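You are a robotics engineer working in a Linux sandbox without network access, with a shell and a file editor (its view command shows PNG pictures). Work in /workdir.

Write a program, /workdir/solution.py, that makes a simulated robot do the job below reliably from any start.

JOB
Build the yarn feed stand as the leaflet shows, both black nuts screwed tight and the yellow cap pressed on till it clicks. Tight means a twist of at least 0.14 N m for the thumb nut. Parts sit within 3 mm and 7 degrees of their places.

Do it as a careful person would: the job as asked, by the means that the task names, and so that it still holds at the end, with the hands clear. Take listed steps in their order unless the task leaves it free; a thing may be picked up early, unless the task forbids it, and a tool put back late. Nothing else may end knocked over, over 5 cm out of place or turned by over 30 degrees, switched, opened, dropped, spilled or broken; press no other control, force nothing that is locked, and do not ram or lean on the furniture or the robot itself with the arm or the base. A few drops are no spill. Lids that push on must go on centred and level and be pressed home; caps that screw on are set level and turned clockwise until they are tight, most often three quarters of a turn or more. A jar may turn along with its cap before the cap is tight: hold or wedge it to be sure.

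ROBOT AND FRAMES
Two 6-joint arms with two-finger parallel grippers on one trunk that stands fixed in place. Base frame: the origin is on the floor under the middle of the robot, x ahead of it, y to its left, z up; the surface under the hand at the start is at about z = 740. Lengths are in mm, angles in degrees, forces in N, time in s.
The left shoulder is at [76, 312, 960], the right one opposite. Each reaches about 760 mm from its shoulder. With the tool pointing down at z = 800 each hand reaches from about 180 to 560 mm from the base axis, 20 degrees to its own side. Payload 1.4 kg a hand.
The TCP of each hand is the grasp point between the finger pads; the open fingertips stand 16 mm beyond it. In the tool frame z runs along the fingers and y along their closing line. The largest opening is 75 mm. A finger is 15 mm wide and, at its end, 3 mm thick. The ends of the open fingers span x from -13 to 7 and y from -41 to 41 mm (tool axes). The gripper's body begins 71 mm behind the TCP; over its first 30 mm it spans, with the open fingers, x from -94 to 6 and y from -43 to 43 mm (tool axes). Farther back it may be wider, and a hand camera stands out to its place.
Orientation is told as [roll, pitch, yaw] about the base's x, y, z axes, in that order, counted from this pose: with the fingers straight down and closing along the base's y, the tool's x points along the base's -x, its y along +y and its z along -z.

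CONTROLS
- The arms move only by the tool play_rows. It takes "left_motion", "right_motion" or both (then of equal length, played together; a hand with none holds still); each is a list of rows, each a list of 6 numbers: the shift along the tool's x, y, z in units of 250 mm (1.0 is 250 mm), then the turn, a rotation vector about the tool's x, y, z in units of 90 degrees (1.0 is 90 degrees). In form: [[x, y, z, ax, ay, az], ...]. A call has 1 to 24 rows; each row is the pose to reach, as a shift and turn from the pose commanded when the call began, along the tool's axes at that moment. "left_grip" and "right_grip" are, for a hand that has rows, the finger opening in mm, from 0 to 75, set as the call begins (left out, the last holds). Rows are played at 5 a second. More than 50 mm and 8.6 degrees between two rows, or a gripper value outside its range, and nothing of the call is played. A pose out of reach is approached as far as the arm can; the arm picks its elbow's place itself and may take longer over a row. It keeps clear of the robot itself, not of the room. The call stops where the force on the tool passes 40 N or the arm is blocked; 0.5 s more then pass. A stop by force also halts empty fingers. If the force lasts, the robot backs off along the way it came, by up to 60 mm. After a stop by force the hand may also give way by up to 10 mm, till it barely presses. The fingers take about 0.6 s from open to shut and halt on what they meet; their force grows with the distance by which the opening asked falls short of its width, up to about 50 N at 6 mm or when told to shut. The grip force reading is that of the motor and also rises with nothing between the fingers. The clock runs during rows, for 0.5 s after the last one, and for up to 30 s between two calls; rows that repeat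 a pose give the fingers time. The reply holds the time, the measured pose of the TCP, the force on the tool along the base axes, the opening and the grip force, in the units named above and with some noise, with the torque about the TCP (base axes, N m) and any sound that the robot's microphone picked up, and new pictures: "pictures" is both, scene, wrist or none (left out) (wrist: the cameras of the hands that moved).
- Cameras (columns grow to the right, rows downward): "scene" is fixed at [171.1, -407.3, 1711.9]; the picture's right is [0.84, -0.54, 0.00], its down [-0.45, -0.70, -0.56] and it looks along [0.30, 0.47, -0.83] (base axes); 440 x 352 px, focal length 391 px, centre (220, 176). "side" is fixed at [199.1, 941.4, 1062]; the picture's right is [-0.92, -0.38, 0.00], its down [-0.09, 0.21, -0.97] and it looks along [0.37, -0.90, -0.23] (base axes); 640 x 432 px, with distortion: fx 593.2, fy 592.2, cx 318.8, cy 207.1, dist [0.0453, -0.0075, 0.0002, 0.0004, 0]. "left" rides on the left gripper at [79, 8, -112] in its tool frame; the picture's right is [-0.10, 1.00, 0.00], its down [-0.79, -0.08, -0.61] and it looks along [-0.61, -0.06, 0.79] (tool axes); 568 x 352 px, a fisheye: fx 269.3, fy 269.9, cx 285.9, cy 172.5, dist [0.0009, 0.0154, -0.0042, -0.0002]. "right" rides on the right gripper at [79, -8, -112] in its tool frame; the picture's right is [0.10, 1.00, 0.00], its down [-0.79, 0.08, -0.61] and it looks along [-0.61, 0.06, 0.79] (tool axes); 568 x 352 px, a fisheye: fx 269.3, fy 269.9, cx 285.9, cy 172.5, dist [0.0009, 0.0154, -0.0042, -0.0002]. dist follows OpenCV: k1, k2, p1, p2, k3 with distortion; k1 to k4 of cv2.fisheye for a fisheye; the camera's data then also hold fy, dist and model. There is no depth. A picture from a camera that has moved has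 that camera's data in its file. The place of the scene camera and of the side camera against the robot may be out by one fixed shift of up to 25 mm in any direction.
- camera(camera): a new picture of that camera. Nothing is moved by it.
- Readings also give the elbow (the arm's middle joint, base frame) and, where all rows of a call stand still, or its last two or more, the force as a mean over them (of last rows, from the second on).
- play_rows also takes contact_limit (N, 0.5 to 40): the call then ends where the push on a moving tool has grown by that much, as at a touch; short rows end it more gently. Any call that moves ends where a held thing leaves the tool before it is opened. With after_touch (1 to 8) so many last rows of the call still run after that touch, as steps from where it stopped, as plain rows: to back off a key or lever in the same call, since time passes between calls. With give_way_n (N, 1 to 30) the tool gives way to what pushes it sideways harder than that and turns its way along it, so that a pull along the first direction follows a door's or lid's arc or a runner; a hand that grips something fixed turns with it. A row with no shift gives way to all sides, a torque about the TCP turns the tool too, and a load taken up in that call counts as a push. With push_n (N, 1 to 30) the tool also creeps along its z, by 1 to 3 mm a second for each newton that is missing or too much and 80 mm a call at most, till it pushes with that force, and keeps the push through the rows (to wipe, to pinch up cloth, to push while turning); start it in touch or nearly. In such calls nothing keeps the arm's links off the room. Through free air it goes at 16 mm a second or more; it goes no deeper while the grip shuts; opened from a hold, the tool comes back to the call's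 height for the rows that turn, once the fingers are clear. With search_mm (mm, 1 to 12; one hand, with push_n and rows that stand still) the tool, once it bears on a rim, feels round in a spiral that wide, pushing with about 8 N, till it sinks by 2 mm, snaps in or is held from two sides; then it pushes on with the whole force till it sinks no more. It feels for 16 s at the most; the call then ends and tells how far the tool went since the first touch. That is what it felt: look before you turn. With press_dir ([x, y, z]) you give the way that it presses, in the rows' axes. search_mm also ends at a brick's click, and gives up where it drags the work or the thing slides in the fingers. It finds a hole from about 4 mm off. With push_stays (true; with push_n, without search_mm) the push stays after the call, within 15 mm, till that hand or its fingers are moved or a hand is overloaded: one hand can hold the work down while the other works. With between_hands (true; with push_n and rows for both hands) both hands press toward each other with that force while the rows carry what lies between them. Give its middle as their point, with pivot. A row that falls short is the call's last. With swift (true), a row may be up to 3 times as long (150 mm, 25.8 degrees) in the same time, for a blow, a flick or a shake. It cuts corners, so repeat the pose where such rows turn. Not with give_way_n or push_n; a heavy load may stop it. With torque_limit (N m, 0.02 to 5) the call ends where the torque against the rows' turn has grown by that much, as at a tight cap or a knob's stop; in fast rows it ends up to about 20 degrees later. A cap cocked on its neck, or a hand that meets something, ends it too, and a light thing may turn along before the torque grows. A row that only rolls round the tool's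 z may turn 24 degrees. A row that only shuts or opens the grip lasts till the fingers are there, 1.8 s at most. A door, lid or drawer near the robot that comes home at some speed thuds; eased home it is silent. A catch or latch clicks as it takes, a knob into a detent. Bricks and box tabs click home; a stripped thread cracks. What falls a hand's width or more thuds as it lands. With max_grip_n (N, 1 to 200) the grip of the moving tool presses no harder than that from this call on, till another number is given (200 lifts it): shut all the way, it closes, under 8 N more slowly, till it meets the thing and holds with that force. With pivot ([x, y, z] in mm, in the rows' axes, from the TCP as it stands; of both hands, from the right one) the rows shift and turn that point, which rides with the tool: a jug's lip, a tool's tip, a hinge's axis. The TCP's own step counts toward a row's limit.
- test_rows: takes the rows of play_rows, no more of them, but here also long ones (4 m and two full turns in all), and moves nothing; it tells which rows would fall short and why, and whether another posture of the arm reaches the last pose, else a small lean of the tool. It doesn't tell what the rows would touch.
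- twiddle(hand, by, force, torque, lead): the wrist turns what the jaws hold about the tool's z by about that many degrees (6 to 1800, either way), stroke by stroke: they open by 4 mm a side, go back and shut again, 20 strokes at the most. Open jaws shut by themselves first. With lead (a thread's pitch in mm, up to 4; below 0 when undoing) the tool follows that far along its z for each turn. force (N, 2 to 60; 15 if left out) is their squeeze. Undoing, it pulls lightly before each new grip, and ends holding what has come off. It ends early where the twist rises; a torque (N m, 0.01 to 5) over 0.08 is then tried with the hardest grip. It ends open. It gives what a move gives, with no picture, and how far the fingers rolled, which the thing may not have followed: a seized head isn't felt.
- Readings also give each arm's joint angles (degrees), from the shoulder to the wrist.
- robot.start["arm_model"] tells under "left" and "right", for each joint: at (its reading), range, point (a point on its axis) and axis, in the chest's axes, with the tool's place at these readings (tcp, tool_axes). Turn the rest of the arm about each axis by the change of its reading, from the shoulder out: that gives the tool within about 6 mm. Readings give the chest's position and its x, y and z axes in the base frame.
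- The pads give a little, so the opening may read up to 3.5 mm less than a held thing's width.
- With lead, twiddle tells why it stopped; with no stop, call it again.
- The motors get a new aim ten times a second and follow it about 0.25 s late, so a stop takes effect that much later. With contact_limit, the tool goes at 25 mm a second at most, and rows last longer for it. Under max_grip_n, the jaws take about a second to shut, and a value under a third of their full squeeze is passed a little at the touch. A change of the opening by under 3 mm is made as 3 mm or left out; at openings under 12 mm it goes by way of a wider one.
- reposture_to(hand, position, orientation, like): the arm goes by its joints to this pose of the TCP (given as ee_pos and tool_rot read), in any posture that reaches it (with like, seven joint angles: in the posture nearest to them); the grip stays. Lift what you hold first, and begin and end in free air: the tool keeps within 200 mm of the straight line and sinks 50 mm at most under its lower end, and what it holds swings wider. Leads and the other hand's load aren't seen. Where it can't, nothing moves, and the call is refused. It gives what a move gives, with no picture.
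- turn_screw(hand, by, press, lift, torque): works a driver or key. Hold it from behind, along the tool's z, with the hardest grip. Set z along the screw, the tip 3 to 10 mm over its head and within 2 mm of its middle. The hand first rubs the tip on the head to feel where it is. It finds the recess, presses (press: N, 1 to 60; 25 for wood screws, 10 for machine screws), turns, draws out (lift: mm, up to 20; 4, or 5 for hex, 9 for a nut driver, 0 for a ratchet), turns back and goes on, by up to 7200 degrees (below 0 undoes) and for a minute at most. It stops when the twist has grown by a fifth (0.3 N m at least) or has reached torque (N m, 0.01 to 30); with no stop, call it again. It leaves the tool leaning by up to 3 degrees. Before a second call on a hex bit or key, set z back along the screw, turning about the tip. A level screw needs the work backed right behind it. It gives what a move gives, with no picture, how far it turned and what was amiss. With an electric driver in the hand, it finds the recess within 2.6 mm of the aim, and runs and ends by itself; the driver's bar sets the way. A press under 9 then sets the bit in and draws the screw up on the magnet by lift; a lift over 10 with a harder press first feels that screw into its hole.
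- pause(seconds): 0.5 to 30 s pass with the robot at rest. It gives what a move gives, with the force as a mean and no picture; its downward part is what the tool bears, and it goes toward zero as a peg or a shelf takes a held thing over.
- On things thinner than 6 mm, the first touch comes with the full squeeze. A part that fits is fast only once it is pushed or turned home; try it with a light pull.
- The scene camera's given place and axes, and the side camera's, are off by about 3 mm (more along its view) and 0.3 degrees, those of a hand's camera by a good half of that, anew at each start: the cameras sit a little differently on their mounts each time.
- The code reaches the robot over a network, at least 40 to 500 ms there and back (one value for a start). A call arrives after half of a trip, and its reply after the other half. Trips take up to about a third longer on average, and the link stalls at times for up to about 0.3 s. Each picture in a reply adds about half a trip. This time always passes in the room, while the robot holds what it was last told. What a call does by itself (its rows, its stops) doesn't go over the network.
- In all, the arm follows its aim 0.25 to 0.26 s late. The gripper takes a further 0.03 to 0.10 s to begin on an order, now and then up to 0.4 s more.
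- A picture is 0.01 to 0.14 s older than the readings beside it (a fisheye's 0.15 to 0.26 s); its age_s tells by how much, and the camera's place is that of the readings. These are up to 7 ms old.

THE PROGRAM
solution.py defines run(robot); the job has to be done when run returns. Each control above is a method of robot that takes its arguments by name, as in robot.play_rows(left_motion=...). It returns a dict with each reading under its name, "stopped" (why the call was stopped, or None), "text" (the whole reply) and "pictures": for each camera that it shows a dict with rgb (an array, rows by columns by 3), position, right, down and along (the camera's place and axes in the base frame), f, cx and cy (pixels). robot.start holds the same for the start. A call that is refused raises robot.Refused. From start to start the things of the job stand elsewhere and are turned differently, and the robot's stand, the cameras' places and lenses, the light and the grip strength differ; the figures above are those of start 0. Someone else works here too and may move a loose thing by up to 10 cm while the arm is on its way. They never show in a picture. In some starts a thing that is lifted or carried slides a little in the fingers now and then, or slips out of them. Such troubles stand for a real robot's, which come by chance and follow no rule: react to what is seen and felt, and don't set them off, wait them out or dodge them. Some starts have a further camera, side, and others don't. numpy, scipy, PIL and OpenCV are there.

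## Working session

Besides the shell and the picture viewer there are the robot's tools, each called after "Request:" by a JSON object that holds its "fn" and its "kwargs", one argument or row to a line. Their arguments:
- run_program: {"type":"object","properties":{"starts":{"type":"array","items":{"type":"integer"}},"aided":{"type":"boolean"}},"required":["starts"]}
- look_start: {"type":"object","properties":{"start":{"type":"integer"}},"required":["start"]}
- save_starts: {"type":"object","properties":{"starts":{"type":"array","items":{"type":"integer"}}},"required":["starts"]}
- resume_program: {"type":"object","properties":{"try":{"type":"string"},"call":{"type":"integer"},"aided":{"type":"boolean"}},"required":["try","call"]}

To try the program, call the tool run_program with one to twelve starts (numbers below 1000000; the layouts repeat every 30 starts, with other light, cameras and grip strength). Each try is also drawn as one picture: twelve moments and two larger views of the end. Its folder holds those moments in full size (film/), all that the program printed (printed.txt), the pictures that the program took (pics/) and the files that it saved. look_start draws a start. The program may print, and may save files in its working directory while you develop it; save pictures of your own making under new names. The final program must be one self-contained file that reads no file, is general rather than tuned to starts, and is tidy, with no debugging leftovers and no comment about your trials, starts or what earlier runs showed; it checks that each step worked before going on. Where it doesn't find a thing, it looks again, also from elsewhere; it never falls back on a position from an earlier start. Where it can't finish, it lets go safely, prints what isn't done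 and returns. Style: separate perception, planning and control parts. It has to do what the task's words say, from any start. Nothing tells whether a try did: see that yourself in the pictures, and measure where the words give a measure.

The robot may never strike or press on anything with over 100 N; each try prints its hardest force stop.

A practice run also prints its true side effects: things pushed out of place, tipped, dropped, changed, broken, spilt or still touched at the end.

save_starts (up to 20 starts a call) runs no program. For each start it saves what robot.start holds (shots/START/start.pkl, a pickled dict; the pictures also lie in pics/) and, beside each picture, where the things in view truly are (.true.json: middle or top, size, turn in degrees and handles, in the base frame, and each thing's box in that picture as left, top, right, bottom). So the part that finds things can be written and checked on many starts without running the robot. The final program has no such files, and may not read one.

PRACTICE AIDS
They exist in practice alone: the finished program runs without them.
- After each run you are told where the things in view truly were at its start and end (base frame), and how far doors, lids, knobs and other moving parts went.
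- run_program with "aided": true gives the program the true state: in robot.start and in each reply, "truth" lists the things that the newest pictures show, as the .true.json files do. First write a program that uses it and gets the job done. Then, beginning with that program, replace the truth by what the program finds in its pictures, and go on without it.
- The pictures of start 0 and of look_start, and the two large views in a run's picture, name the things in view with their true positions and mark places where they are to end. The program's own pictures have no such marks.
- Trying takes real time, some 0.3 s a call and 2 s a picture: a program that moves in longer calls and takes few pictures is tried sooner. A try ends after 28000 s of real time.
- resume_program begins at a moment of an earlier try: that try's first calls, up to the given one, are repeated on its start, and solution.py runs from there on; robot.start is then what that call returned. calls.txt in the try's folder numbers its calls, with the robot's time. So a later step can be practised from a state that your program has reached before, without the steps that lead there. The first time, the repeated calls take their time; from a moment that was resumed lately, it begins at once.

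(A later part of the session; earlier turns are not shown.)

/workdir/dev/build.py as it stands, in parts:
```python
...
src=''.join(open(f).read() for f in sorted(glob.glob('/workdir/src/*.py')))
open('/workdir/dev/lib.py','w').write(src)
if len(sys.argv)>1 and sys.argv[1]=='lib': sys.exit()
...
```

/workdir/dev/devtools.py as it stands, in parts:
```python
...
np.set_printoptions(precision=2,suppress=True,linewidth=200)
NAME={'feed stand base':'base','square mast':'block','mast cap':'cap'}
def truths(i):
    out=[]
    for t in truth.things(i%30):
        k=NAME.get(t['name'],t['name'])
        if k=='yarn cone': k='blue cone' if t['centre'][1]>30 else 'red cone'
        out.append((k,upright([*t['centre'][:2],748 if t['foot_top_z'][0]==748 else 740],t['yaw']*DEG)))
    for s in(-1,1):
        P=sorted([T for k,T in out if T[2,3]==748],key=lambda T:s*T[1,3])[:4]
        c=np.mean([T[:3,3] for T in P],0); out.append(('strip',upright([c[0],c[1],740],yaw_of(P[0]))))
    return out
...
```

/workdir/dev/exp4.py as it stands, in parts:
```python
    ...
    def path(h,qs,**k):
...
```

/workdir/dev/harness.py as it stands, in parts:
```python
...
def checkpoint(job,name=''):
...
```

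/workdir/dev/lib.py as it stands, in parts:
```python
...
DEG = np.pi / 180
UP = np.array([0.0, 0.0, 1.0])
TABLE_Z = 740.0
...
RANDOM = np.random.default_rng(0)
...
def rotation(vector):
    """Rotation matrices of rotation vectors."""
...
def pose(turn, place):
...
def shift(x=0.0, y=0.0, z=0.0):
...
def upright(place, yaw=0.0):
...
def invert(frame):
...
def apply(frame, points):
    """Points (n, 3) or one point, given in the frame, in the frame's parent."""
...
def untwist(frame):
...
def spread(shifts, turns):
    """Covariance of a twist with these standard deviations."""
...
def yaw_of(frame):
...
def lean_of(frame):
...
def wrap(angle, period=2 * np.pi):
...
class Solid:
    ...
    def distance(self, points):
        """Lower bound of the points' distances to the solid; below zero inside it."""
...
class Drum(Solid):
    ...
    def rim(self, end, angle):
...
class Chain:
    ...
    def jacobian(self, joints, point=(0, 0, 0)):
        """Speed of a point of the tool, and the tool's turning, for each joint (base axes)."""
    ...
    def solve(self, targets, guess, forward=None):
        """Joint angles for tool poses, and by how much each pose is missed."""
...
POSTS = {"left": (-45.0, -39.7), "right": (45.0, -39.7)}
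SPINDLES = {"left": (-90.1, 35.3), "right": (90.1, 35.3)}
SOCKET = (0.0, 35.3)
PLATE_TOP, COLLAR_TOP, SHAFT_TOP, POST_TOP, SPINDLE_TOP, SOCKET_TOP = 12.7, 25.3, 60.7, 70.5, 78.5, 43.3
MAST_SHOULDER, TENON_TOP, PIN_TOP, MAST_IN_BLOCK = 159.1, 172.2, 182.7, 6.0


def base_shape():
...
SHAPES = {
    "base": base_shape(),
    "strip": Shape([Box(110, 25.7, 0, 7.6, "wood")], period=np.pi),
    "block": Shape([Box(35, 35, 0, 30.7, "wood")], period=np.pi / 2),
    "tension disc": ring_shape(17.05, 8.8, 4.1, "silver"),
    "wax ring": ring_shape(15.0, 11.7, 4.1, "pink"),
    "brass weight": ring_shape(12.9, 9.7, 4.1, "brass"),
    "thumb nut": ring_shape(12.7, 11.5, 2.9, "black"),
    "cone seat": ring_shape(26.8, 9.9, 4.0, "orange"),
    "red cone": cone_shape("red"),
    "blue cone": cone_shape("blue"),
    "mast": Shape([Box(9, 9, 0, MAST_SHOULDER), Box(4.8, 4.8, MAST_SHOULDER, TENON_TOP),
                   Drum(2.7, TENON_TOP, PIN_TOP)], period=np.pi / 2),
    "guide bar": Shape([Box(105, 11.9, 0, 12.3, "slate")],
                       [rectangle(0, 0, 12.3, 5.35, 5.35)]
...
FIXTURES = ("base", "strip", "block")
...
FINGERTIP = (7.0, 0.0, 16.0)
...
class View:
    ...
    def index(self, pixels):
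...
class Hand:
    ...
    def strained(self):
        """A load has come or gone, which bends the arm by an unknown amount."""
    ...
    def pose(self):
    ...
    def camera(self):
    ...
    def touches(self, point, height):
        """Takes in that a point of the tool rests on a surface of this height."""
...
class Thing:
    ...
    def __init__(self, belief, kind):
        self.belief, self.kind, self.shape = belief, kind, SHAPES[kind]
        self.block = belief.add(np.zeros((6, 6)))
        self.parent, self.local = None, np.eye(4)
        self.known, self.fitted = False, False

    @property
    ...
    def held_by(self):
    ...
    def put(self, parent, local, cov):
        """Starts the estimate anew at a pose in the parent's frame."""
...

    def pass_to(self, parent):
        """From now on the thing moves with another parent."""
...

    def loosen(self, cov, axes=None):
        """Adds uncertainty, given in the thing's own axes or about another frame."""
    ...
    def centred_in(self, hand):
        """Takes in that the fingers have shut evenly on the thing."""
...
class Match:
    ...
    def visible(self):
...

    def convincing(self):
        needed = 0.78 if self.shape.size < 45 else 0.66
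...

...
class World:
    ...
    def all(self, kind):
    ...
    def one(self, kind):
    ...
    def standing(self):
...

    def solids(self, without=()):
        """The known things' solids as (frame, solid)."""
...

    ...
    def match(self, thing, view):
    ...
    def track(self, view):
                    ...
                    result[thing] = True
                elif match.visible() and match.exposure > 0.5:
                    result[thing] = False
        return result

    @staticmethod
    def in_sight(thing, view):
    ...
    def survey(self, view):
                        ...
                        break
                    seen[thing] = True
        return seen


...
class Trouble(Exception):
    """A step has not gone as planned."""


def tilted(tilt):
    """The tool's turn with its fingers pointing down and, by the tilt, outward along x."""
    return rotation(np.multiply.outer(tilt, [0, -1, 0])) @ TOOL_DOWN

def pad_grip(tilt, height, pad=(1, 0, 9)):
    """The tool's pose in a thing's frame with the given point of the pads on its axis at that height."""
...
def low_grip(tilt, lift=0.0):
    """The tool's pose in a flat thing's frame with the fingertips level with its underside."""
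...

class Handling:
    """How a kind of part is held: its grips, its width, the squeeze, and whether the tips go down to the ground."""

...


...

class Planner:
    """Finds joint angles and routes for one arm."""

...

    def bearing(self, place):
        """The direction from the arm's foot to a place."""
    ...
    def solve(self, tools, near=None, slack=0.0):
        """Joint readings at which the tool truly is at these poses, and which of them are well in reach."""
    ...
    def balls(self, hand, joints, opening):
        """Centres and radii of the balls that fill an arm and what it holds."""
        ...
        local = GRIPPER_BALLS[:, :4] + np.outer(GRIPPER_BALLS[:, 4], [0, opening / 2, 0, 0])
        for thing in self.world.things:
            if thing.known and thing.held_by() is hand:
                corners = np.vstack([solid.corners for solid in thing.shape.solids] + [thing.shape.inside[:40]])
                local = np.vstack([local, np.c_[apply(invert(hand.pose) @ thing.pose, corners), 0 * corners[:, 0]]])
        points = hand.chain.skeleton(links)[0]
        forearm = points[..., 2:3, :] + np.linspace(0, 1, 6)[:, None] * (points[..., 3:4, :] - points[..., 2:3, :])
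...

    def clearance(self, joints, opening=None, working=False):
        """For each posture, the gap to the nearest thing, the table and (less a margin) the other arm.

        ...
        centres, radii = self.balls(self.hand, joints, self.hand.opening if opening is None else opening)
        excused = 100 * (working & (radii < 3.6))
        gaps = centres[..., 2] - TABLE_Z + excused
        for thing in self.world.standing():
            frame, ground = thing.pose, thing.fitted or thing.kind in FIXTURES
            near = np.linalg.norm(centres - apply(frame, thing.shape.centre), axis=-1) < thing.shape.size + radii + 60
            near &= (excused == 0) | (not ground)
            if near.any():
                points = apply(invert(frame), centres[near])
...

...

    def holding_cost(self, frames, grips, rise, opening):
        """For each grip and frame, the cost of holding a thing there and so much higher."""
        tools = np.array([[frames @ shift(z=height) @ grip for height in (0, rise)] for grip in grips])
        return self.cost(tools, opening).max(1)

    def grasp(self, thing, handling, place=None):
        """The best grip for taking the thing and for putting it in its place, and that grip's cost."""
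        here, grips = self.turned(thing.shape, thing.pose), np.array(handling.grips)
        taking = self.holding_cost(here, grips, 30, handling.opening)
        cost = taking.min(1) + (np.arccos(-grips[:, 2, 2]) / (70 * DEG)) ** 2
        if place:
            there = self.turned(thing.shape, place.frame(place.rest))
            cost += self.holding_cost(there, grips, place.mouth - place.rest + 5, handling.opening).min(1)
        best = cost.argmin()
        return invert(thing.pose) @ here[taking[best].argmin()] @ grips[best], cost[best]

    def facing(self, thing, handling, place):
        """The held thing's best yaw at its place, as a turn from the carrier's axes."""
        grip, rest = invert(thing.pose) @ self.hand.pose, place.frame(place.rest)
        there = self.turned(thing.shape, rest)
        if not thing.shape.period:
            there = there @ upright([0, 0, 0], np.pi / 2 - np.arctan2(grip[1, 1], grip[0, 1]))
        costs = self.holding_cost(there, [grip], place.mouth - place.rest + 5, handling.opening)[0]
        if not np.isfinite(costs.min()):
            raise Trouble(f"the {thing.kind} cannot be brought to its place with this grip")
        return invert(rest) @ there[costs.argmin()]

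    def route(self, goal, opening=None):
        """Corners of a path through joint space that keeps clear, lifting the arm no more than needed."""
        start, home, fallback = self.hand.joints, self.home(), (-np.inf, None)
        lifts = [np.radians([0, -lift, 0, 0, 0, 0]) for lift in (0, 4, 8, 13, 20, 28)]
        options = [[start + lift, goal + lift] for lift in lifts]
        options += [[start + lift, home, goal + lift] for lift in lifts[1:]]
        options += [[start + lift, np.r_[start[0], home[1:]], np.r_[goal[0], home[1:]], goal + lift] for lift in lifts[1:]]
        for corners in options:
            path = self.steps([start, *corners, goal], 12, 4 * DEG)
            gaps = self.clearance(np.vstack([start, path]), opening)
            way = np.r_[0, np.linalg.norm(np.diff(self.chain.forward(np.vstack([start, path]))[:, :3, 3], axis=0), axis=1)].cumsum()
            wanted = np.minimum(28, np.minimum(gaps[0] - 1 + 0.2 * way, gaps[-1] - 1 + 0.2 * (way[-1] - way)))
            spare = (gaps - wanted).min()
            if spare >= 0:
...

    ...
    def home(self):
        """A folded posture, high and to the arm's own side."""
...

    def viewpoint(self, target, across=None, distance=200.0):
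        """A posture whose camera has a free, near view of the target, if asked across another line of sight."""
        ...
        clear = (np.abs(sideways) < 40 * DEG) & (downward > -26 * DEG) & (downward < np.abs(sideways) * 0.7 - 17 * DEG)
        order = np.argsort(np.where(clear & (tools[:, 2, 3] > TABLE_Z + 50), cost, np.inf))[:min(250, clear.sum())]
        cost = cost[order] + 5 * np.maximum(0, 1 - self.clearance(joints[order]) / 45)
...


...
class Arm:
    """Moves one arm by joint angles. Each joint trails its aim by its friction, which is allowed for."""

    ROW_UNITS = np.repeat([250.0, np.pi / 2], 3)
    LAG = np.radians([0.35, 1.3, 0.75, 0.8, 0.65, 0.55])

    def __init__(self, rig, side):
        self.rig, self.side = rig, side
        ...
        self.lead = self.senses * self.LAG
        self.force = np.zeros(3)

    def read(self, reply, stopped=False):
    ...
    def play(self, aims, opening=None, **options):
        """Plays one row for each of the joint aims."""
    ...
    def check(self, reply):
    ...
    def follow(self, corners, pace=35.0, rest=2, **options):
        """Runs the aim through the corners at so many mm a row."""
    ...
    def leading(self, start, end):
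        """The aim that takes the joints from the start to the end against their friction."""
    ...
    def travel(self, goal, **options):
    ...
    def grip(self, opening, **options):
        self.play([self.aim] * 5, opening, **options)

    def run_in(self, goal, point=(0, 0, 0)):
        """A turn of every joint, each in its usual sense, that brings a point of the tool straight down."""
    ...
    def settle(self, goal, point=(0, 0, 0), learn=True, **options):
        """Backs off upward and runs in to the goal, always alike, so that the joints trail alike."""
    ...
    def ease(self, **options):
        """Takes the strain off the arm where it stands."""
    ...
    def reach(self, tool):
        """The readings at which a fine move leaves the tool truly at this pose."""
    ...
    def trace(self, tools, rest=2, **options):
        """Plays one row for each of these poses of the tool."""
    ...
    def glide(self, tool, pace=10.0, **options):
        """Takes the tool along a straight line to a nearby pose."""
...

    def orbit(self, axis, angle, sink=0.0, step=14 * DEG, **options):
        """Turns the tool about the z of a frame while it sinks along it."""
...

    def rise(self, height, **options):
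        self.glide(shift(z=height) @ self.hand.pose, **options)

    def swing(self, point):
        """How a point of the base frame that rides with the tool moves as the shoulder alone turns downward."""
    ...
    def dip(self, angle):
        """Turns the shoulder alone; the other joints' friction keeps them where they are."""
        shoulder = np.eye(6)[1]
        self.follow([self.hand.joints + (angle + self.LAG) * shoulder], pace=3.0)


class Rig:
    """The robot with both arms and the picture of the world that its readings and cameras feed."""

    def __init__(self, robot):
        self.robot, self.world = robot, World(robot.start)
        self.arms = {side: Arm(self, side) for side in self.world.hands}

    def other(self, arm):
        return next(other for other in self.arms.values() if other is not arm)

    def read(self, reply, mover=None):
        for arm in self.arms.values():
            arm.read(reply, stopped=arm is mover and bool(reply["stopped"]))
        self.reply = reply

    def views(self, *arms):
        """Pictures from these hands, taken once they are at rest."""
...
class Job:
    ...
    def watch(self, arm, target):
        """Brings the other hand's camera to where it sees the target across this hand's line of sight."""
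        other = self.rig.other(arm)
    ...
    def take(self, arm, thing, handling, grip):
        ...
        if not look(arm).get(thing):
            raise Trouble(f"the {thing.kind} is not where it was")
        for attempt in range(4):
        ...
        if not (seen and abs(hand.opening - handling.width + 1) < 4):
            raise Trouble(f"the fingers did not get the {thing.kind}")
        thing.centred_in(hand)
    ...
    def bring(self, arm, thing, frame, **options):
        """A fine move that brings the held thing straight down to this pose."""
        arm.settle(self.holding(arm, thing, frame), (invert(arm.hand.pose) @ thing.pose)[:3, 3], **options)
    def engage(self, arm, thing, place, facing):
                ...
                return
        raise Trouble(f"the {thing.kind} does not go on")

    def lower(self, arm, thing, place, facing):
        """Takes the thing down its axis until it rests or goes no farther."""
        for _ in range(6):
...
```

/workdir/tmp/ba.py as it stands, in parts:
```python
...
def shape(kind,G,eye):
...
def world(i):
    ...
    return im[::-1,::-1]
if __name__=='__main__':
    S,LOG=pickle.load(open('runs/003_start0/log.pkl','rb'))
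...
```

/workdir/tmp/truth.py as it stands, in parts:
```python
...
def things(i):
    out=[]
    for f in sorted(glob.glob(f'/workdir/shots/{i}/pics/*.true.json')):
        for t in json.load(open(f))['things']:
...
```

```bash
cd /workdir; head -70 runs/016*/printed.txt | cut -c1-420
```

```text
[252] back hand [-1.5 -1.8 63. ] 75.1 F [-3.7  3.6 -0.1] Tz -0.02 lag6 0.88 38.2 0.1 685.4
[252]       TRUE {'name': 'thumb nut', 'centre': [452.0, 71.0, 810.0], 'size': [26.0, 26.0, 12.0], 'yaw': -154.0, 'tilt': 0, 'foot_top_z': [804.0, 816.0]}
[254] turned hand [-1.4  0.3 63.1] -74.4 F [-4.5  2.3  0.4] Tz 0.03 lag6 -0.99 25.0 9.7 692.5
[256] back hand [-3.3 -0.8 61.7] 75.1 F [-3.2  2.8  0.4] Tz -0.04 lag6 0.72 38.0 0.0 697.5
[256]       TRUE ([452.0, 71.0, 809.0], 57.0)
[257] settled hand [ 0.5 -0.7 62.9] 75.0 F [-0.5  1.5 -0.5] Tz -0.01 lag6 0.14 38.0 0.1 701.2
[259] turned hand [-1.   0.1 62. ] -74.8 F [-3.8  1.5  0.4] Tz 0.07 lag6 -0.89 25.0 14.2 708.3
[261] back hand [-1.4 -0.5 60.5] 75.3 F [-3.6  3.1  0.3] Tz -0.06 lag6 0.65 38.0 0.1 713.5
[261]       TRUE ([452.0, 71.0, 809.0], -91.0)
[263] turned hand [-0.5 -0.  60. ] -74.3 F [-3.7  1.7  0.8] Tz 0.03 lag6 -0.99 25.2 13.3 720.0
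[265] back hand [-5.5  0.4 60.6] 75.3 F [-3.9  2.8  0.3] Tz -0.04 lag6 0.70 38.2 0.1 725.3
[265]       TRUE ([452.0, 71.0, 809.0], 119.0)
[266] settled hand [ 1.   0.4 62.6] 74.7 F [-0.7  1.   0.2] Tz 0.0 lag6 0.36 38.2 0.1 729.0
[268] turned hand [-1.2  0.1 61.8] -74.5 F [-3.7  1.2  0.3] Tz 0.12 lag6 -1.31 25.0 9.7 736.2
[270] back hand [-1.9 -0.4 60.7] 75.1 F [-3.8  2.7  0.1] Tz -0.07 lag6 0.81 38.0 0.1 741.3
[270]       TRUE ([452.0, 71.0, 808.0], -29.0)
[272] turned hand [ 8.3 -2.  60. ] -74.9 F [-4.3  0.9  0.5] Tz 0.11 lag6 -1.00 24.7 8.3 749.2
[274] back hand [-7.8  6.8 60.1] 75.4 F [-4.   2.7 -0.2] Tz -0.03 lag6 0.66 37.7 0.1 754.4
[274]       TRUE ([452.0, 71.0, 808.0], -52.0)
[275] settled hand [ 0.4  0.6 61.8] 75.1 F [-1.5  1.3 -0.2] Tz -0.03 lag6 0.07 37.7 0.1 758.1
[277] turned hand [-0.5 -0.1 60.7] -74.4 F [-4.4  1.6  0.2] Tz 0.11 lag6 -1.17 25.2 9.5 765.3
[279] back hand [-1. -1. 60.] 75.2 F [-3.6  2.7  0.1] Tz -0.04 lag6 0.56 38.2 0.0 770.5
[279]       TRUE ([452.0, 71.0, 808.0], -52.0)
   [call 281 stopped: stopped in row 14 (left hand): the held thing left the tool; the commanded pose is now the measured one]
[281] turned hand [18.9 -2.5 62.2] -75.9 F [-0.4  0.1  0.5] Tz -0.01 lag6 0.00 0.0 16.4 778.8
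[283] back hand [-3.5 18.4 59.7] 20.2 F [-3.   2.3 -0.1] Tz -0.03 lag6 0.73 38.0 0.1 783.6
[283]       TRUE ([452.0, 71.0, 808.0], -52.0)
[284] settled hand [-2.1  0.5 61. ] 20.2 F [0.4 0.3 0.5] Tz 0.0 lag6 0.17 38.0 0.0 787.3
[285] shut 8 hand [-0.7  0.1 61.2] 20.1 F [0.2 0.2 0.5] Tz 0.0 lag6 0.12 25.5 7.2 790.2
[286]    step hand [-0.4  0.8 61. ] 17.8 F [ 2.  -1.9  1.1] Tz 0.14 lag6 -1.15 25.5 7.4 791.5
[287]    step hand [-1.1  0.4 60.9] 14.5 F [ 3.2 -2.1  0.8] Tz 0.13 lag6 -0.86 25.5 6.9 792.9
[288]    step hand [-0.7  1.1 60.9] 11.5 F [ 3.4 -2.7 -0.1] Tz 0.13 lag6 -0.80 25.2 6.3 794.3
[289]    step hand [-0.4  1.6 60.9] 8.6 F [ 3.8 -2.8  0. ] Tz 0.13 lag6 -1.00 25.2 6.0 795.8
[290]    step hand [-0.1  1.7 60.8] 6.0 F [ 3.1 -3.1 -0.5] Tz 0.18 lag6 -1.38 25.2 5.8 797.1
[293] back hand [-6.1  2.1 60.9] 20.3 F [-3.3  2.6  0.2] Tz -0.01 lag6 0.70 38.2 0.0 802.3
[293]       TRUE ([452.0, 71.0, 808.0], -52.0)
[294] settled hand [-0.8 -0.8 61.1] 20.1 F [-1.3  0.6  0.4] Tz -0.04 lag6 0.15 38.2 0.1 806.1
[295] shut 12 hand [-0.6 -0.8 61.1] 20.1 F [-1.3  0.9  0.2] Tz 0.04 lag6 0.13 25.2 12.6 808.7
[296]    step hand [-1.7 -0.  60.9] 17.8 F [ 2.1 -1.9  0.7] Tz 0.15 lag6 -1.07 25.2 11.8 810.0
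[297]    step hand [-1.6  0.1 60.9] 14.6 F [ 3.2 -2.2  0.2] Tz 0.13 lag6 -0.93 25.2 11.3 811.4
[298]    step hand [-0.8  0.2 60.8] 12.1 F [ 3.3 -2.  -0.8] Tz 0.18 lag6 -1.52 25.2 10.6 812.9
[299]    step hand [-0.7  0.7 60.8] 9.1 F [ 2.8 -2.8 -0.2] Tz 0.19 lag6 -1.47 25.0 10.4 814.3
[300]    step hand [-0.8  1.4 60.7] 6.4 F [ 2.8 -2.3 -0.7] Tz 0.19 lag6 -1.69 25.0 10.2 815.7
[303] back hand [-6.   1.2 59.7] 20.3 F [-3.3  2.5  0.2] Tz -0.06 lag6 0.78 38.0 0.0 821.0
[303]       TRUE ([452.0, 71.0, 808.0], -52.0)
[304] settled hand [ 0.2 -0.8 62.2] 19.8 F [-0.6 -0.3  0.3] Tz -0.02 lag6 0.37 38.0 0.0 824.7
[305] shut 16 hand [-0.7 -0.3 62. ] 19.8 F [-1.8  1.3  0.1] Tz -0.04 lag6 0.38 25.2 13.7 827.5
[306]    step hand [-0.9  0.1 62.1] 17.6 F [ 1.9 -1.3  0.3] Tz 0.18 lag6 -1.24 25.2 12.8 828.9
[307]    step hand [-0.8  0.7 62.1] 14.3 F [ 3.  -2.4  1.1] Tz 0.14 lag6 -0.91 25.2 12.4 830.3
[308]    step hand [-0.5  1.  62.1] 11.8 F [ 2.8 -2.8 -0.4] Tz 0.17 lag6 -1.42 25.0 12.3 831.7
[309]    step hand [-0.5  1.7 61.9] 9.0 F [ 2.9 -2.8 -0.6] Tz 0.24 lag6 -1.57 25.0 11.7 833.1
[310]    step hand [-0.5  1.9 61.8] 6.1 F [ 3.  -2.7 -0.9] Tz 0.24 lag6 -1.71 25.0 11.3 834.4
[313] back hand [-6.   1.4 59.7] 20.3 F [-3.2  2.6  0.4] Tz -0.06 lag6 0.63 38.0 0.1 839.6
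[313]       TRUE ([452.0, 71.0, 808.0], -52.0)
[314] settled hand [-0.2 -0.8 61.9] 19.9 F [-0.6  1.5 -0.3] Tz 0.02 lag6 0.25 38.0 0.1 843.5
[315] shut 22 hand [-0.7 -0.7 61.9] 20.0 F [-1.   1.   0.2] Tz 0.01 lag6 0.22 25.2 17.6 846.1
[316]    step hand [-0.9 -0.5 61.6] 17.8 F [ 2.4 -1.4  1.7] Tz 0.19 lag6 -1.23 25.0 17.7 847.5
[317]    step hand [-0.9  0.1 61.5] 14.9 F [ 3.  -2.5  0.1] Tz 0.23 lag6 -1.43 25.0 16.9 849.0
[318]    step hand [-1.4  0.  61.6] 11.9 F [ 3.2 -3.  -0.4] Tz 0.18 lag6 -1.35 24.7 16.8 851.0
[319]    step hand [-1.2  0.3 61.6] 9.4 F [ 2.7 -2.4 -1.3] Tz 0.26 lag6 -1.78 24.7 17.5 852.9
[320]    step hand [-0.7  0.5 61.7] 6.8 F [ 3.2 -2.2  0.1] Tz 0.29 lag6 -2.25 24.7 17.4 854.2
[323] back hand [-6.4  0.2 60.7] 20.3 F [-3.3  2.6  0.2] Tz -0.05 lag6 0.72 37.7 0.2 859.9
[323]       TRUE ([452.0, 71.0, 808.0], -52.0)
[324] settled hand [ 1.2 -0.5 61.6] 19.9 F [-2.9  2.3  0.1] Tz -0.04 lag6 0.20 37.7 0.1 863.6
[325] shut 30 hand [-0.5  0.2 62. ] 19.9 F [-2.6  1.7  0.1] Tz 0.0 lag6 0.35 25.0 26.8 866.0
[326]    step hand [-0.9  0.3 61.8] 18.3 F [ 1.6 -1.4  1.6] Tz 0.25 lag6 -1.81 25.0 26.5 867.3
[327]    step hand [-0.7  1.1 61.9] 15.0 F [ 3.  -2.7  0.6] Tz 0.22 lag6 -1.60 25.0 26.4 868.7
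[328]    step hand [-0.2  0.4 62. ] 12.4 F [ 2.8 -2.8  0.1] Tz 0.28 lag6 -2.03 24.7 26.1 870.1
[329]    step hand [-0.2  1.  61.9] 9.2 F [ 2.8 -3.1 -0.3] Tz 0.31 lag6 -1.82 24.7 28.1 872.0
[330]    step hand [-0.3  1.5 61.9] 7.0 F [ 2.2 -2.9 -1. ] Tz 0.38 lag6 -2.59 24.7 29.3 873.4
```

```bash
cd /workdir && cp -r src tmp/src_v1 && python3 - <<'E'
p='src/b_models.py'; s=open(p).read()
s=s.replace("12.7, 25.3, 60.7, 70.5, 78.5, 43.3","12.7, 25.3, 61.6, 70.5, 78.5, 43.3")
s=s.replace("MAST_SHOULDER, TENON_TOP, PIN_TOP, MAST_IN_BLOCK = 159.1, 172.2, 182.7, 6.0\n","MAST_SHOULDER, TENON_TOP, PIN_TOP, MAST_IN_BLOCK = 159.1, 172.2, 182.7, 6.0\nTHREAD_PITCH = 1.0\n")
open(p,'w').write(s)

p='src/c_perception.py'; s=open(p).read()
s=s.replace('''        self.known, self.fitted = False, False
''','''        self.known, self.fitted, self.last_seen = False, False, None
''')
s=s.replace('''    def pass_to(self, parent):''','''    def lose(self):
        self.last_seen = self.pose[:3, 3]
        self.parent, self.known, self.fitted = None, False, False

    def loose(self):
        return self.known and not (self.fitted or self.held_by() or self.kind in FIXTURES)

    def pass_to(self, parent):''')
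s=s.replace('''    def convincing(self):''','''    def absent(self):
        return self.length > 55 and self.exposure > 0.7 and self.edge_share < 0.4 and self.colour_share < 0.15

    def convincing(self):''')
s=s.replace('''    def solids(self, without=()):''','''    def held(self, hand):
        return next((thing for thing in self.things if thing.held_by() is hand), None)

    def solids(self, without=()):''')
s=s.replace('''                elif match.visible() and match.exposure > 0.5:
                    result[thing] = False
''','''                elif match.visible() and match.exposure > 0.5:
                    result[thing] = False
                    if thing.loose() and match.absent():
                        thing.lose()
''')
s=s.replace('''                    seen[thing] = True
        return seen''','''                    seen.setdefault(thing, True)
        return seen''')
open(p,'w').write(s)

p='src/d_planning.py'; s=open(p).read()
old=s[s.index('class Handling:'):s.index('class Planner:')]
new='''def flat_grip(along, heading, upper):
    """The tool's pose in the bar's frame, lying level with one finger over the bar and one under it."""
    turn = rotation(heading * UP) @ rotation([upper * np.pi / 2, 0, 0]) @ tilted(np.pi / 2)
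    return pose(turn, [along, 0, SHAPES["guide bar"].height / 2] - turn @ [-1, 0, 4])


class Handling:
    """How a kind of part is held: its grips, its width, the squeeze, and whether the tips go down to the ground."""

    def __init__(self, grips, width, squeeze, grounded=False, opening=None):
        self.grips, self.width, self.squeeze, self.grounded = np.array(grips), width, squeeze, grounded
        self.opening = opening or min(75.0, width + (16 if width < 36 else 30))


def handling_of(thing):
    if thing.kind == "mast":
        return Handling([pad_grip(tilt * DEG, 128, (-6, 0, -4)) for tilt in range(30, 81, 5)], 18, 40)
    if thing.kind.endswith("cone"):
        return Handling([pad_grip(tilt * DEG, 66, (-3, 0, 0)) for tilt in range(20, 81, 5)], 42, 22)
    if thing.kind == "guide bar":
        grips = [upright([along, 0, 0], askew * DEG) @ low_grip(tilt * DEG) for along, askew, tilt
                 in product((-40, -18, 18, 40), (0, -12, 12, -24, 24, -36, 36), range(-20, 46, 8))]
        return Handling(grips, 23.8, 45, True, 54)
    lift = 3.0 if thing.kind == "cap" else 0.0
    return Handling([low_grip(tilt * DEG, lift) for tilt in range(0, 51, 5)], 2 * thing.shape.radius, 25, not lift)


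BAR_BY_FACES = Handling([flat_grip(along, side * (90 + heading) * DEG, upper) for along, side, heading, upper
                         in product((-36, 36), (-1, 1), range(-40, 41, 20), (-1, 1))], 12.3, 45, opening=40)


def askew(grip, shape):
    """By how much the fingers turn a thing with flat sides as they shut on it."""
    return wrap(np.arctan2(-grip[..., 0, 1], grip[..., 1, 1]), shape.period) if shape.period else 0.0


class Place:
    """Where a part goes: on an upright axis of its carrier, entering at one height and resting at another."""

    def __init__(self, name, carrier, at, mouth, rest, tip=None):
        self.name, self.carrier, self.at = name, carrier, at
        self.mouth, self.rest, self.tip = mouth, rest, tip or mouth

    def frame(self, height):
        return self.carrier.pose @ shift(*self.at, height)

    def offset(self, thing):
        """The thing's foot, seen from where it is to rest."""
        return (invert(self.frame(self.rest)) @ thing.pose)[:3, 3]

    def depth(self, thing):
        """How far the thing's foot is past the mouth."""
        return self.mouth - self.rest - self.offset(thing)[2]


'''
s=s.replace(old,new)
s=s.replace('''        for thing in self.world.things:
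            if thing.known and thing.held_by() is hand:
                corners = np.vstack([solid.corners for solid in thing.shape.solids] + [thing.shape.inside[:40]])
                local = np.vstack([local, np.c_[apply(invert(hand.pose) @ thing.pose, corners), 0 * corners[:, 0]]])
''','''        if thing := self.world.held(hand):
            corners = np.vstack([solid.corners for solid in thing.shape.solids] + [thing.shape.inside[:40]])
            local = np.vstack([local, np.c_[apply(invert(hand.pose) @ thing.pose, corners), 0 * corners[:, 0]]])
''')
s=s.replace('''        excused = 100 * (working & (radii < 3.6))
        gaps = centres[..., 2] - TABLE_Z + excused
        for thing in self.world.standing():
            frame, ground = thing.pose, thing.fitted or thing.kind in FIXTURES
            near = np.linalg.norm(centres - apply(frame, thing.shape.centre), axis=-1) < thing.shape.size + radii + 60
            near &= (excused == 0) | (not ground)
''','''        tips, load = working & (radii < 3.6), working & (radii == 0)
        gaps = centres[..., 2] - TABLE_Z + 100 * tips
        for thing in self.world.standing():
            frame, ground = thing.pose, thing.kind in FIXTURES or (thing.fitted and thing.shape.height < 20)
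            near = np.linalg.norm(centres - apply(frame, thing.shape.centre), axis=-1) < thing.shape.size + radii + 60
            near &= ~(tips if ground else load)
''')
old=s[s.index('    def holding_cost('):s.index('    def route(')]
new='''    def holding_cost(self, frames, grips, rise, opening):
        """For each grip and frame, the cost of holding a thing there and so much higher."""
        tools = np.array([[shift(z=height) @ frames @ grip for height in (0, rise)] for grip in grips])
        return self.cost(tools, opening).max(1)

    def placing_cost(self, frames, grips, place, opening):
        return self.holding_cost(frames, grips, place.tip - place.rest + 5, opening)

    def grasp(self, thing, handling, place=None):
        """The best grip for taking the thing and for putting it in its place, and that grip's cost."""
        here, grips = self.turned(thing.shape, thing.pose), handling.grips
        taking = self.holding_cost(here, grips, 30, handling.opening)
        cost = (taking.min(1) + (np.arccos(-grips[:, 2, 2]) / (70 * DEG)) ** 2
                + (askew(grips, thing.shape) / (20 * DEG)) ** 2 + (apply(grips, FINGERTIP)[:, 0] / 70) ** 2)
        if place:
            there = self.turned(thing.shape, place.frame(place.rest))
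            cost += self.placing_cost(there, grips, place, handling.opening).min(1)
        best = cost.argmin()
        return invert(thing.pose) @ here[taking[best].argmin()] @ grips[best], cost[best]

    def facing(self, thing, handling, place):
        """The held thing's best yaw at its place, as a turn from the carrier's axes."""
        grip, rest = invert(thing.pose) @ self.hand.pose, place.frame(place.rest)
        there = self.turned(thing.shape, rest)
        if not thing.shape.period:
            there = there @ upright([0, 0, 0], np.pi / 2 - np.arctan2(grip[1, 1], grip[0, 1]))
        costs = self.placing_cost(there, [grip], place, handling.opening)[0]
        if not np.isfinite(costs.min()):
            raise BadGrip(f"the {thing.kind} cannot be brought to its place with this grip")
        return invert(rest) @ there[costs.argmin()]

    def stroke(self, axis, grips, opening):
        """The grip that can turn a thing farthest about the z of a frame, and the yaws at the stroke's ends."""
        best = (-1, None, 0.0, 0.0)
        for grip in grips:
            middle = self.bearing(axis[:3, 3]) - yaw_of(axis) + np.pi / 2 - np.arctan2(grip[1, 1], grip[0, 1])
            yaws = middle + np.arange(-100, 101, 10) * DEG
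            easy = self.holding_cost(axis @ upright([0, 0, 0], yaws), [grip], 8, opening)[0] < 3.0
            bounds = np.flatnonzero(np.diff(np.r_[False, easy, False])).reshape(-1, 2)
            for first, after in bounds:
                best = max(best, (after - first, grip, yaws[after - 1], yaws[first]), key=lambda entry: entry[0])
        if best[0] < 4:
            raise BadGrip("there is no room to turn the nut")
        return best[1:]

    def meeting(self, giver, thing, handling, place):
        """Where the other arm should hold the thing for this one to take it over, and this one's grip."""
        held, grips = invert(thing.pose) @ giver.hand.pose, handling.grips
        grips = grips[grips[:, 0, 3] * apply(held, FINGERTIP)[0] < 0]
        there = self.turned(thing.shape, place.frame(place.rest))
        placing = self.placing_cost(there, grips, place, handling.opening).min(1)
        spots = product((300, 360, 420), (-60, 20, 100, 180), TABLE_Z + np.array([110, 160, 210]), range(0, 360, 20))
        frames = np.array([upright(spot[:3], spot[3] * DEG) for spot in spots])
        giving = giver.cost(frames @ held, giver.hand.opening)
        giving[np.isfinite(giving)] += 5 * np.maximum(0, 1 - self.room_round(thing, frames[np.isfinite(giving)]) / 60)
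        frames, giving = frames[giving < 4], giving[giving < 4]
        grips, placing = grips[np.argsort(placing)[:10]], np.sort(placing)[:10]
        tools = np.array([[frames @ grip @ shift(z=-back) for back in (0, 45)] for grip in grips])
        cost = self.cost(tools, 75).max(1) + giving + 2 * placing[:, None]
        for i, k in zip(*np.unravel_index(np.argsort(cost, axis=None)[:200], cost.shape)):
            if np.isfinite(cost[i, k]):
                mine, my_radii = self.balls(self.hand, self.solve(tools[i, :, k])[0], 64)
                theirs, their_radii = self.balls(giver.hand, giver.solve(frames[k] @ held)[0], 44)
                apart = cdist(mine.reshape(-1, 3), theirs) - np.tile(my_radii, 2)[:, None] - their_radii
                if apart[:, their_radii > 0].min() > 12:
                    return frames[k], grips[i]
        raise BadGrip(f"the hands cannot pass on the {thing.kind} with this grip")

    def room_round(self, thing, frames):
        """The gap between a thing at each of these poses and all others."""
        points = apply(frames, thing.shape.inside)
        return np.min([solid.distance(apply(invert(frame), points)).min(-1)
                       for frame, solid in self.world.solids([thing])], axis=0)

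'''
s=s.replace(old,new)
s=s.replace('''    """A step has not gone as planned."""
''','''    """A step has not gone as planned."""


class BadGrip(Trouble):
    """A part has to be put down and taken anew."""
''')
s=s.replace('''    def viewpoint(self, target, across=None, distance=200.0):''','''    def viewpoint(self, target, across=None, distance=200.0, height=50.0):''')
s=s.replace("tools[:, 2, 3] > TABLE_Z + 50)","tools[:, 2, 3] > TABLE_Z + height)")
open(p,'w').write(s)

p='src/e_control.py'; s=open(p).read()
s=s.replace('''    LAG = np.radians([0.35, 1.3, 0.75, 0.8, 0.65, 0.55])
''','''    LAG = np.radians([0.35, 1.3, 0.75, 0.8, 0.65, 0.55])
    STIFFNESS = np.array([80.0, 80.0, 80.0, 10.0, 10.0, 10.0])  # N m per radian
''')
s=s.replace("self.play([self.aim] * 5, opening, **options)","self.play([self.aim] * 2, opening, **options)")
old=s[s.index('    def orbit('):s.index('    def rise(')]
new='''    def orbit(self, axis, grip, start, end, step=12 * DEG, **options):
        """Turns a grip about the z of a frame, from one yaw to another, slowing toward both ends."""
        times = np.linspace(0, 1, int(abs(end - start) / step) + 3)[1:]
        yaws = start + (end - start) * (times - 0.7 * np.sin(2 * np.pi * times) / (2 * np.pi))
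        return self.trace(axis @ upright([0, 0, 0], yaws) @ grip, swift=True, **options)

'''
s=s.replace(old,new)
s=s.replace('''        self.follow([self.hand.joints + (angle + self.LAG) * shoulder], pace=3.0)
''','''        self.follow([self.hand.joints + (angle + self.LAG) * shoulder], pace=3.0)

    def bearing_down(self, point, force):
        """The aim with which a point of the base frame, riding with the tool, presses with this force."""
        slope = self.chain.jacobian(self.hand.joints, apply(invert(self.hand.pose), point))[:3] / 1000
        return self.leading(self.hand.joints, self.hand.joints + [0, 1e-2, 0, 0, 0, 0]) * [0, 1, 0, 0, 0, 0] \\
            + self.hand.joints * [1, 0, 1, 1, 1, 1] - [0, 1e-2, 0, 0, 0, 0] + np.asarray(force) @ slope / self.STIFFNESS

    def rub(self, point, press, widest):
        """Bears down lightly at a point while a growing force to the side goes round, to feel for a way in."""
        turns = np.arange(21) * 2 * np.pi / 7 + RANDOM.uniform(0, 2 * np.pi)
        sizes = np.linspace(0.4, 1, len(turns)) * widest
        forces = np.c_[sizes * np.cos(turns), sizes * np.sin(turns), np.full(len(turns), -press)]
        aims = list(self.bearing_down(point, np.vstack([forces, [[0, 0, -press]] * 3])))
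        self.check(self.play(list(self.plan.steps([self.aim, aims[0]], 30, 6 * DEG))[:-1] + aims, swift=True))
''')
old=s[s.index('        return self.leading(self.hand.joints, self.hand.joints + [0, 1e-2'):s.index('    def rub(')]
s=s.replace(old,'''        return self.hand.joints + self.LAG * self.SHOULDER + np.asarray(force) @ slope / self.STIFFNESS

''')
s=s.replace('''        shoulder = np.eye(6)[1]
        self.follow([self.hand.joints + (angle + self.LAG) * shoulder], pace=3.0)''','''        self.follow([self.hand.joints + (angle + self.LAG) * self.SHOULDER], pace=3.0)''')
s=s.replace("# N m per radian\n","# N m per radian\n    SHOULDER = np.eye(6)[1]\n")
s=s.replace('''        self.force = np.zeros(3)
''','''        self.force, self.torque = np.zeros(3), np.zeros(3)
''')
s=s.replace('''        self.reply = reply
''','''        self.reply = reply
        self.clicks += "click" in reply["text"]
''')
s=s.replace('''        self.arms = {side: Arm(self, side) for side in self.world.hands}
''','''        self.arms = {side: Arm(self, side) for side in self.world.hands}
        self.clicks = 0
''')
open(p,'w').write(s)
E
cat > src/f_job.py <<'E'


# ======================================================================================
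# Job
# ======================================================================================

def note(*words):
    pass


class Job:
    """The leaflet's steps. Each is tried several times, and looked at before the next begins."""

    TIGHT = 0.28  # N m as read; the wrist's own friction makes up to 0.1 of it

    def __init__(self, robot):
        self.rig = Rig(robot)
        self.world, self.arms = self.rig.world, self.rig.arms
        self.base, self.mast = self.world.one("base"), self.world.one("mast")
        self.origins, self.steps = {}, self.leaflet()

    def leaflet(self):
        """The steps in their order: the kind of part, the side it is taken from, its place, how it is fitted."""
        def pair(kind, name, spots, mouth, rest, fit):
            return [(kind, side, Place(f"{side} {name}", self.base, spots[side], mouth, rest), fit) for side in spots]

        steps, height = [], COLLAR_TOP + 0.4
        for kind in ("tension disc", "wax ring", "brass weight"):
            steps += pair(kind, "post", POSTS, POST_TOP, height, self.drop_on)
            height += SHAPES[kind].height + 0.3
        steps += pair("thumb nut", "post", POSTS, POST_TOP, SHAFT_TOP, self.screw_on)
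        steps += pair("cone seat", "spindle", SPINDLES, SPINDLE_TOP, PLATE_TOP + 0.8, self.drop_on)
        for kind, side, source in (("red cone", "left", "right"), ("blue cone", "right", "left")):
            place = Place(f"{side} spindle", self.base, SPINDLES[side], SPINDLE_TOP, PLATE_TOP + 12.5)
            steps.append((kind, source, place, self.drop_on))
        return steps + [
            ("mast", "right", Place("socket", self.base, SOCKET, SOCKET_TOP, PLATE_TOP + 1), self.drop_on),
            ("guide bar", "left", Place("mast", self.mast, (0, 0), TENON_TOP, MAST_SHOULDER, PIN_TOP), self.lay_on),
            ("cap", "right", Place("mast", self.mast, (0, 0), PIN_TOP, TENON_TOP), self.press_on)]

    def build(self):
        self.survey()
        while self.steps:
            self.carry_out(*self.steps[0])
            self.steps.pop(0)

    def carry_out(self, kind, side, place, fit):
        for _ in range(6):
            try:
                return fit(self.choose(kind, side), place)
            except Trouble as trouble:
                print(f"{kind}: {trouble}")
                self.recover(put_down=isinstance(trouble, BadGrip))
        raise Trouble(f"the {kind} could not be fitted")

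    def recover(self, put_down):
        """Frees the hands after a trouble and takes note of what they have lost."""
        for arm in self.arms.values():
            arm.ease()
            thing = self.world.held(arm.hand)
            if thing and arm.hand.opening < 6:
                thing.lose()
            if not self.world.held(arm.hand):
                arm.grip(arm.hand.opening + 14)
            if arm.plan.clearance(arm.hand.joints[None])[0] < 15:
                arm.rise(30)
        for arm in self.arms.values():
            if put_down and self.world.held(arm.hand):
                self.put_back(arm, self.world.held(arm.hand))

    def retire(self, *arms):
        for arm in arms:
            if np.abs(arm.hand.joints - arm.plan.home()).max() > 5 * DEG:
                arm.travel(arm.plan.home())

    # ---------------------------------------------------------------- finding

    def survey(self):
        for yaw, tilt, x, y in ((0, 0, 290, 220), (-20, 8, 410, 120)):
            for arm in self.arms.values():
                side = arm.plan.outward
                tool = upright([x, y * side, TABLE_Z + 220], yaw * side * DEG) @ pose(tilted(tilt * DEG), [0, 0, 0])
                arm.travel(arm.reach(tool), opening=0)
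                self.rig.look(arm)
        self.retire(*self.arms.values())

    def search(self):
        """Looks over the table until all things are known, beginning where a missing one was last seen."""
        spots = [np.array([x, y, TABLE_Z]) for x in (330, 500, 670) for y in range(-400, 401, 160)]
        missing = [thing for thing in self.world.things if not thing.known]
        last = [np.r_[thing.last_seen[:2], TABLE_Z] for thing in missing if thing.last_seen is not None]
        spots.sort(key=lambda spot: np.linalg.norm(spot - (last + [[500, 0, TABLE_Z]])[0]))
        for spot in last + spots:
            if all(thing.known for thing in missing):
                return
            note("search", [thing.kind for thing in missing if not thing.known], spot)
            arm = self.arms["left" if spot[1] > 0 else "right"]
            self.retire(self.rig.other(arm))
            arm.travel(arm.plan.viewpoint(spot, distance=300, height=170), opening=0)
            self.rig.look(arm)

    def choose(self, kind, side):
        """The part of this kind that is in hand, or else the loose one farthest to this side."""
        for thing in self.world.all(kind):
            if thing.held_by():
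                return thing
        self.search()
        loose = [thing for thing in self.world.all(kind) if thing.loose()]
        if not (loose and self.base.known):
            raise Trouble(f"no {kind if self.base.known else 'base'} is to be seen")
        return max(loose, key=lambda thing: thing.pose[1, 3] * self.arms[side].plan.outward)

    def watch(self, arm, target):
        """Brings the other hand's camera to where it sees the target across this hand's line of sight."""
        other = self.rig.other(arm)
        other.travel(other.plan.viewpoint(target, target - arm.hand.camera[:3, 3]), opening=0)

    def look_at_held(self, arm, thing):
        """Finds out how the thing lies in the fingers now; it may have slid."""
        for scale in (1, 4, 6):
            thing.loosen(spread(np.array([1, 0.3, 1]) * scale, np.array([0.7, 2 * scale, 0.7]) * DEG), arm.hand.pose)
            if self.rig.look(*self.arms.values()).get(thing):
                note("held", thing.kind, scale, untwist(invert(arm.hand.pose) @ thing.pose)[:3], arm.hand.opening)
                return
        raise BadGrip(f"the {thing.kind} is not to be made out in the fingers")

    # ---------------------------------------------------------------- taking

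    def fetch(self, thing, place=None):
        """Takes the thing with an arm that can also bring it to its place, and gives that arm."""
        if thing.held_by():
            return self.arms[thing.held_by().side]
        handling = handling_of(thing)
        for arm in sorted(self.arms.values(), key=lambda arm: -arm.plan.outward * thing.pose[1, 3]):
            grip, cost = arm.plan.grasp(thing, handling, place)
            note("plan", arm.side, thing.kind, round(cost, 2), round(np.arccos(-grip[2, 2]) / DEG))
            if np.isfinite(cost):
                self.retire(self.rig.other(arm))
                self.approach(arm, thing, handling, grip)
                self.take(arm, thing, handling)
                return arm
        raise Trouble(f"the {thing.kind} is out of reach")

    def approach(self, arm, thing, handling, grip):
        """Brings the open fingers round the thing."""
        def look():
            if not self.rig.look(arm).get(thing):
                thing.lose()
                raise Trouble(f"the {thing.kind} is not where it was")

        goal = arm.reach(thing.pose @ grip)
        arm.travel(goal - 2.5 * arm.run_in(goal), opening=handling.opening)
        look()
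        for _ in range(4):
            down = arm.swing(apply(thing.pose @ grip, FINGERTIP))
            above = shift(*(down / down[2] * (5 if handling.grounded else 0)))
            arm.settle(arm.reach(above @ thing.pose @ grip))
            look()
            miss = (invert(above @ thing.pose @ grip) @ arm.hand.pose)[:3, 3]
            note("take", thing.kind, miss)
            if np.linalg.norm(miss) < (3 if handling.grounded else 2):
                break
        if handling.grounded:
            arm.dip(0.5 * DEG + 8 / -down[2])

    def take(self, arm, thing, handling):
        """Shuts the fingers on the thing and lifts it."""
        hand = arm.hand
        arm.grip(0, max_grip_n=handling.squeeze)
        hand.strained()
        turn = askew(invert(thing.pose) @ hand.pose, thing.shape)
        if abs(turn) > 6 * DEG:
            pivot = shift(*apply(hand.pose, FINGERTIP))
            thing.put(None, pivot @ upright([0, 0, 0], turn) @ invert(pivot) @ thing.pose, spread((4, 4, 0.5), DEG))
        thing.loosen(spread((2, 2, 0.1), (0.3 * DEG, 0.3 * DEG, 4 * DEG * bool(thing.shape.period))))
        seen = self.rig.look(arm).get(thing)
        note("  shut", seen, hand.opening, (invert(hand.pose) @ thing.pose)[:3, 3])
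        if not (thing.known and abs(hand.opening - handling.width + 1) < 4):
            raise Trouble(f"the fingers did not get the {thing.kind}")
        thing.centred_in(hand)
        if handling.grounded:
            hand.touches(FINGERTIP, thing.pose[2, 3])
        self.origins[thing] = thing.pose
        thing.pass_to(hand)
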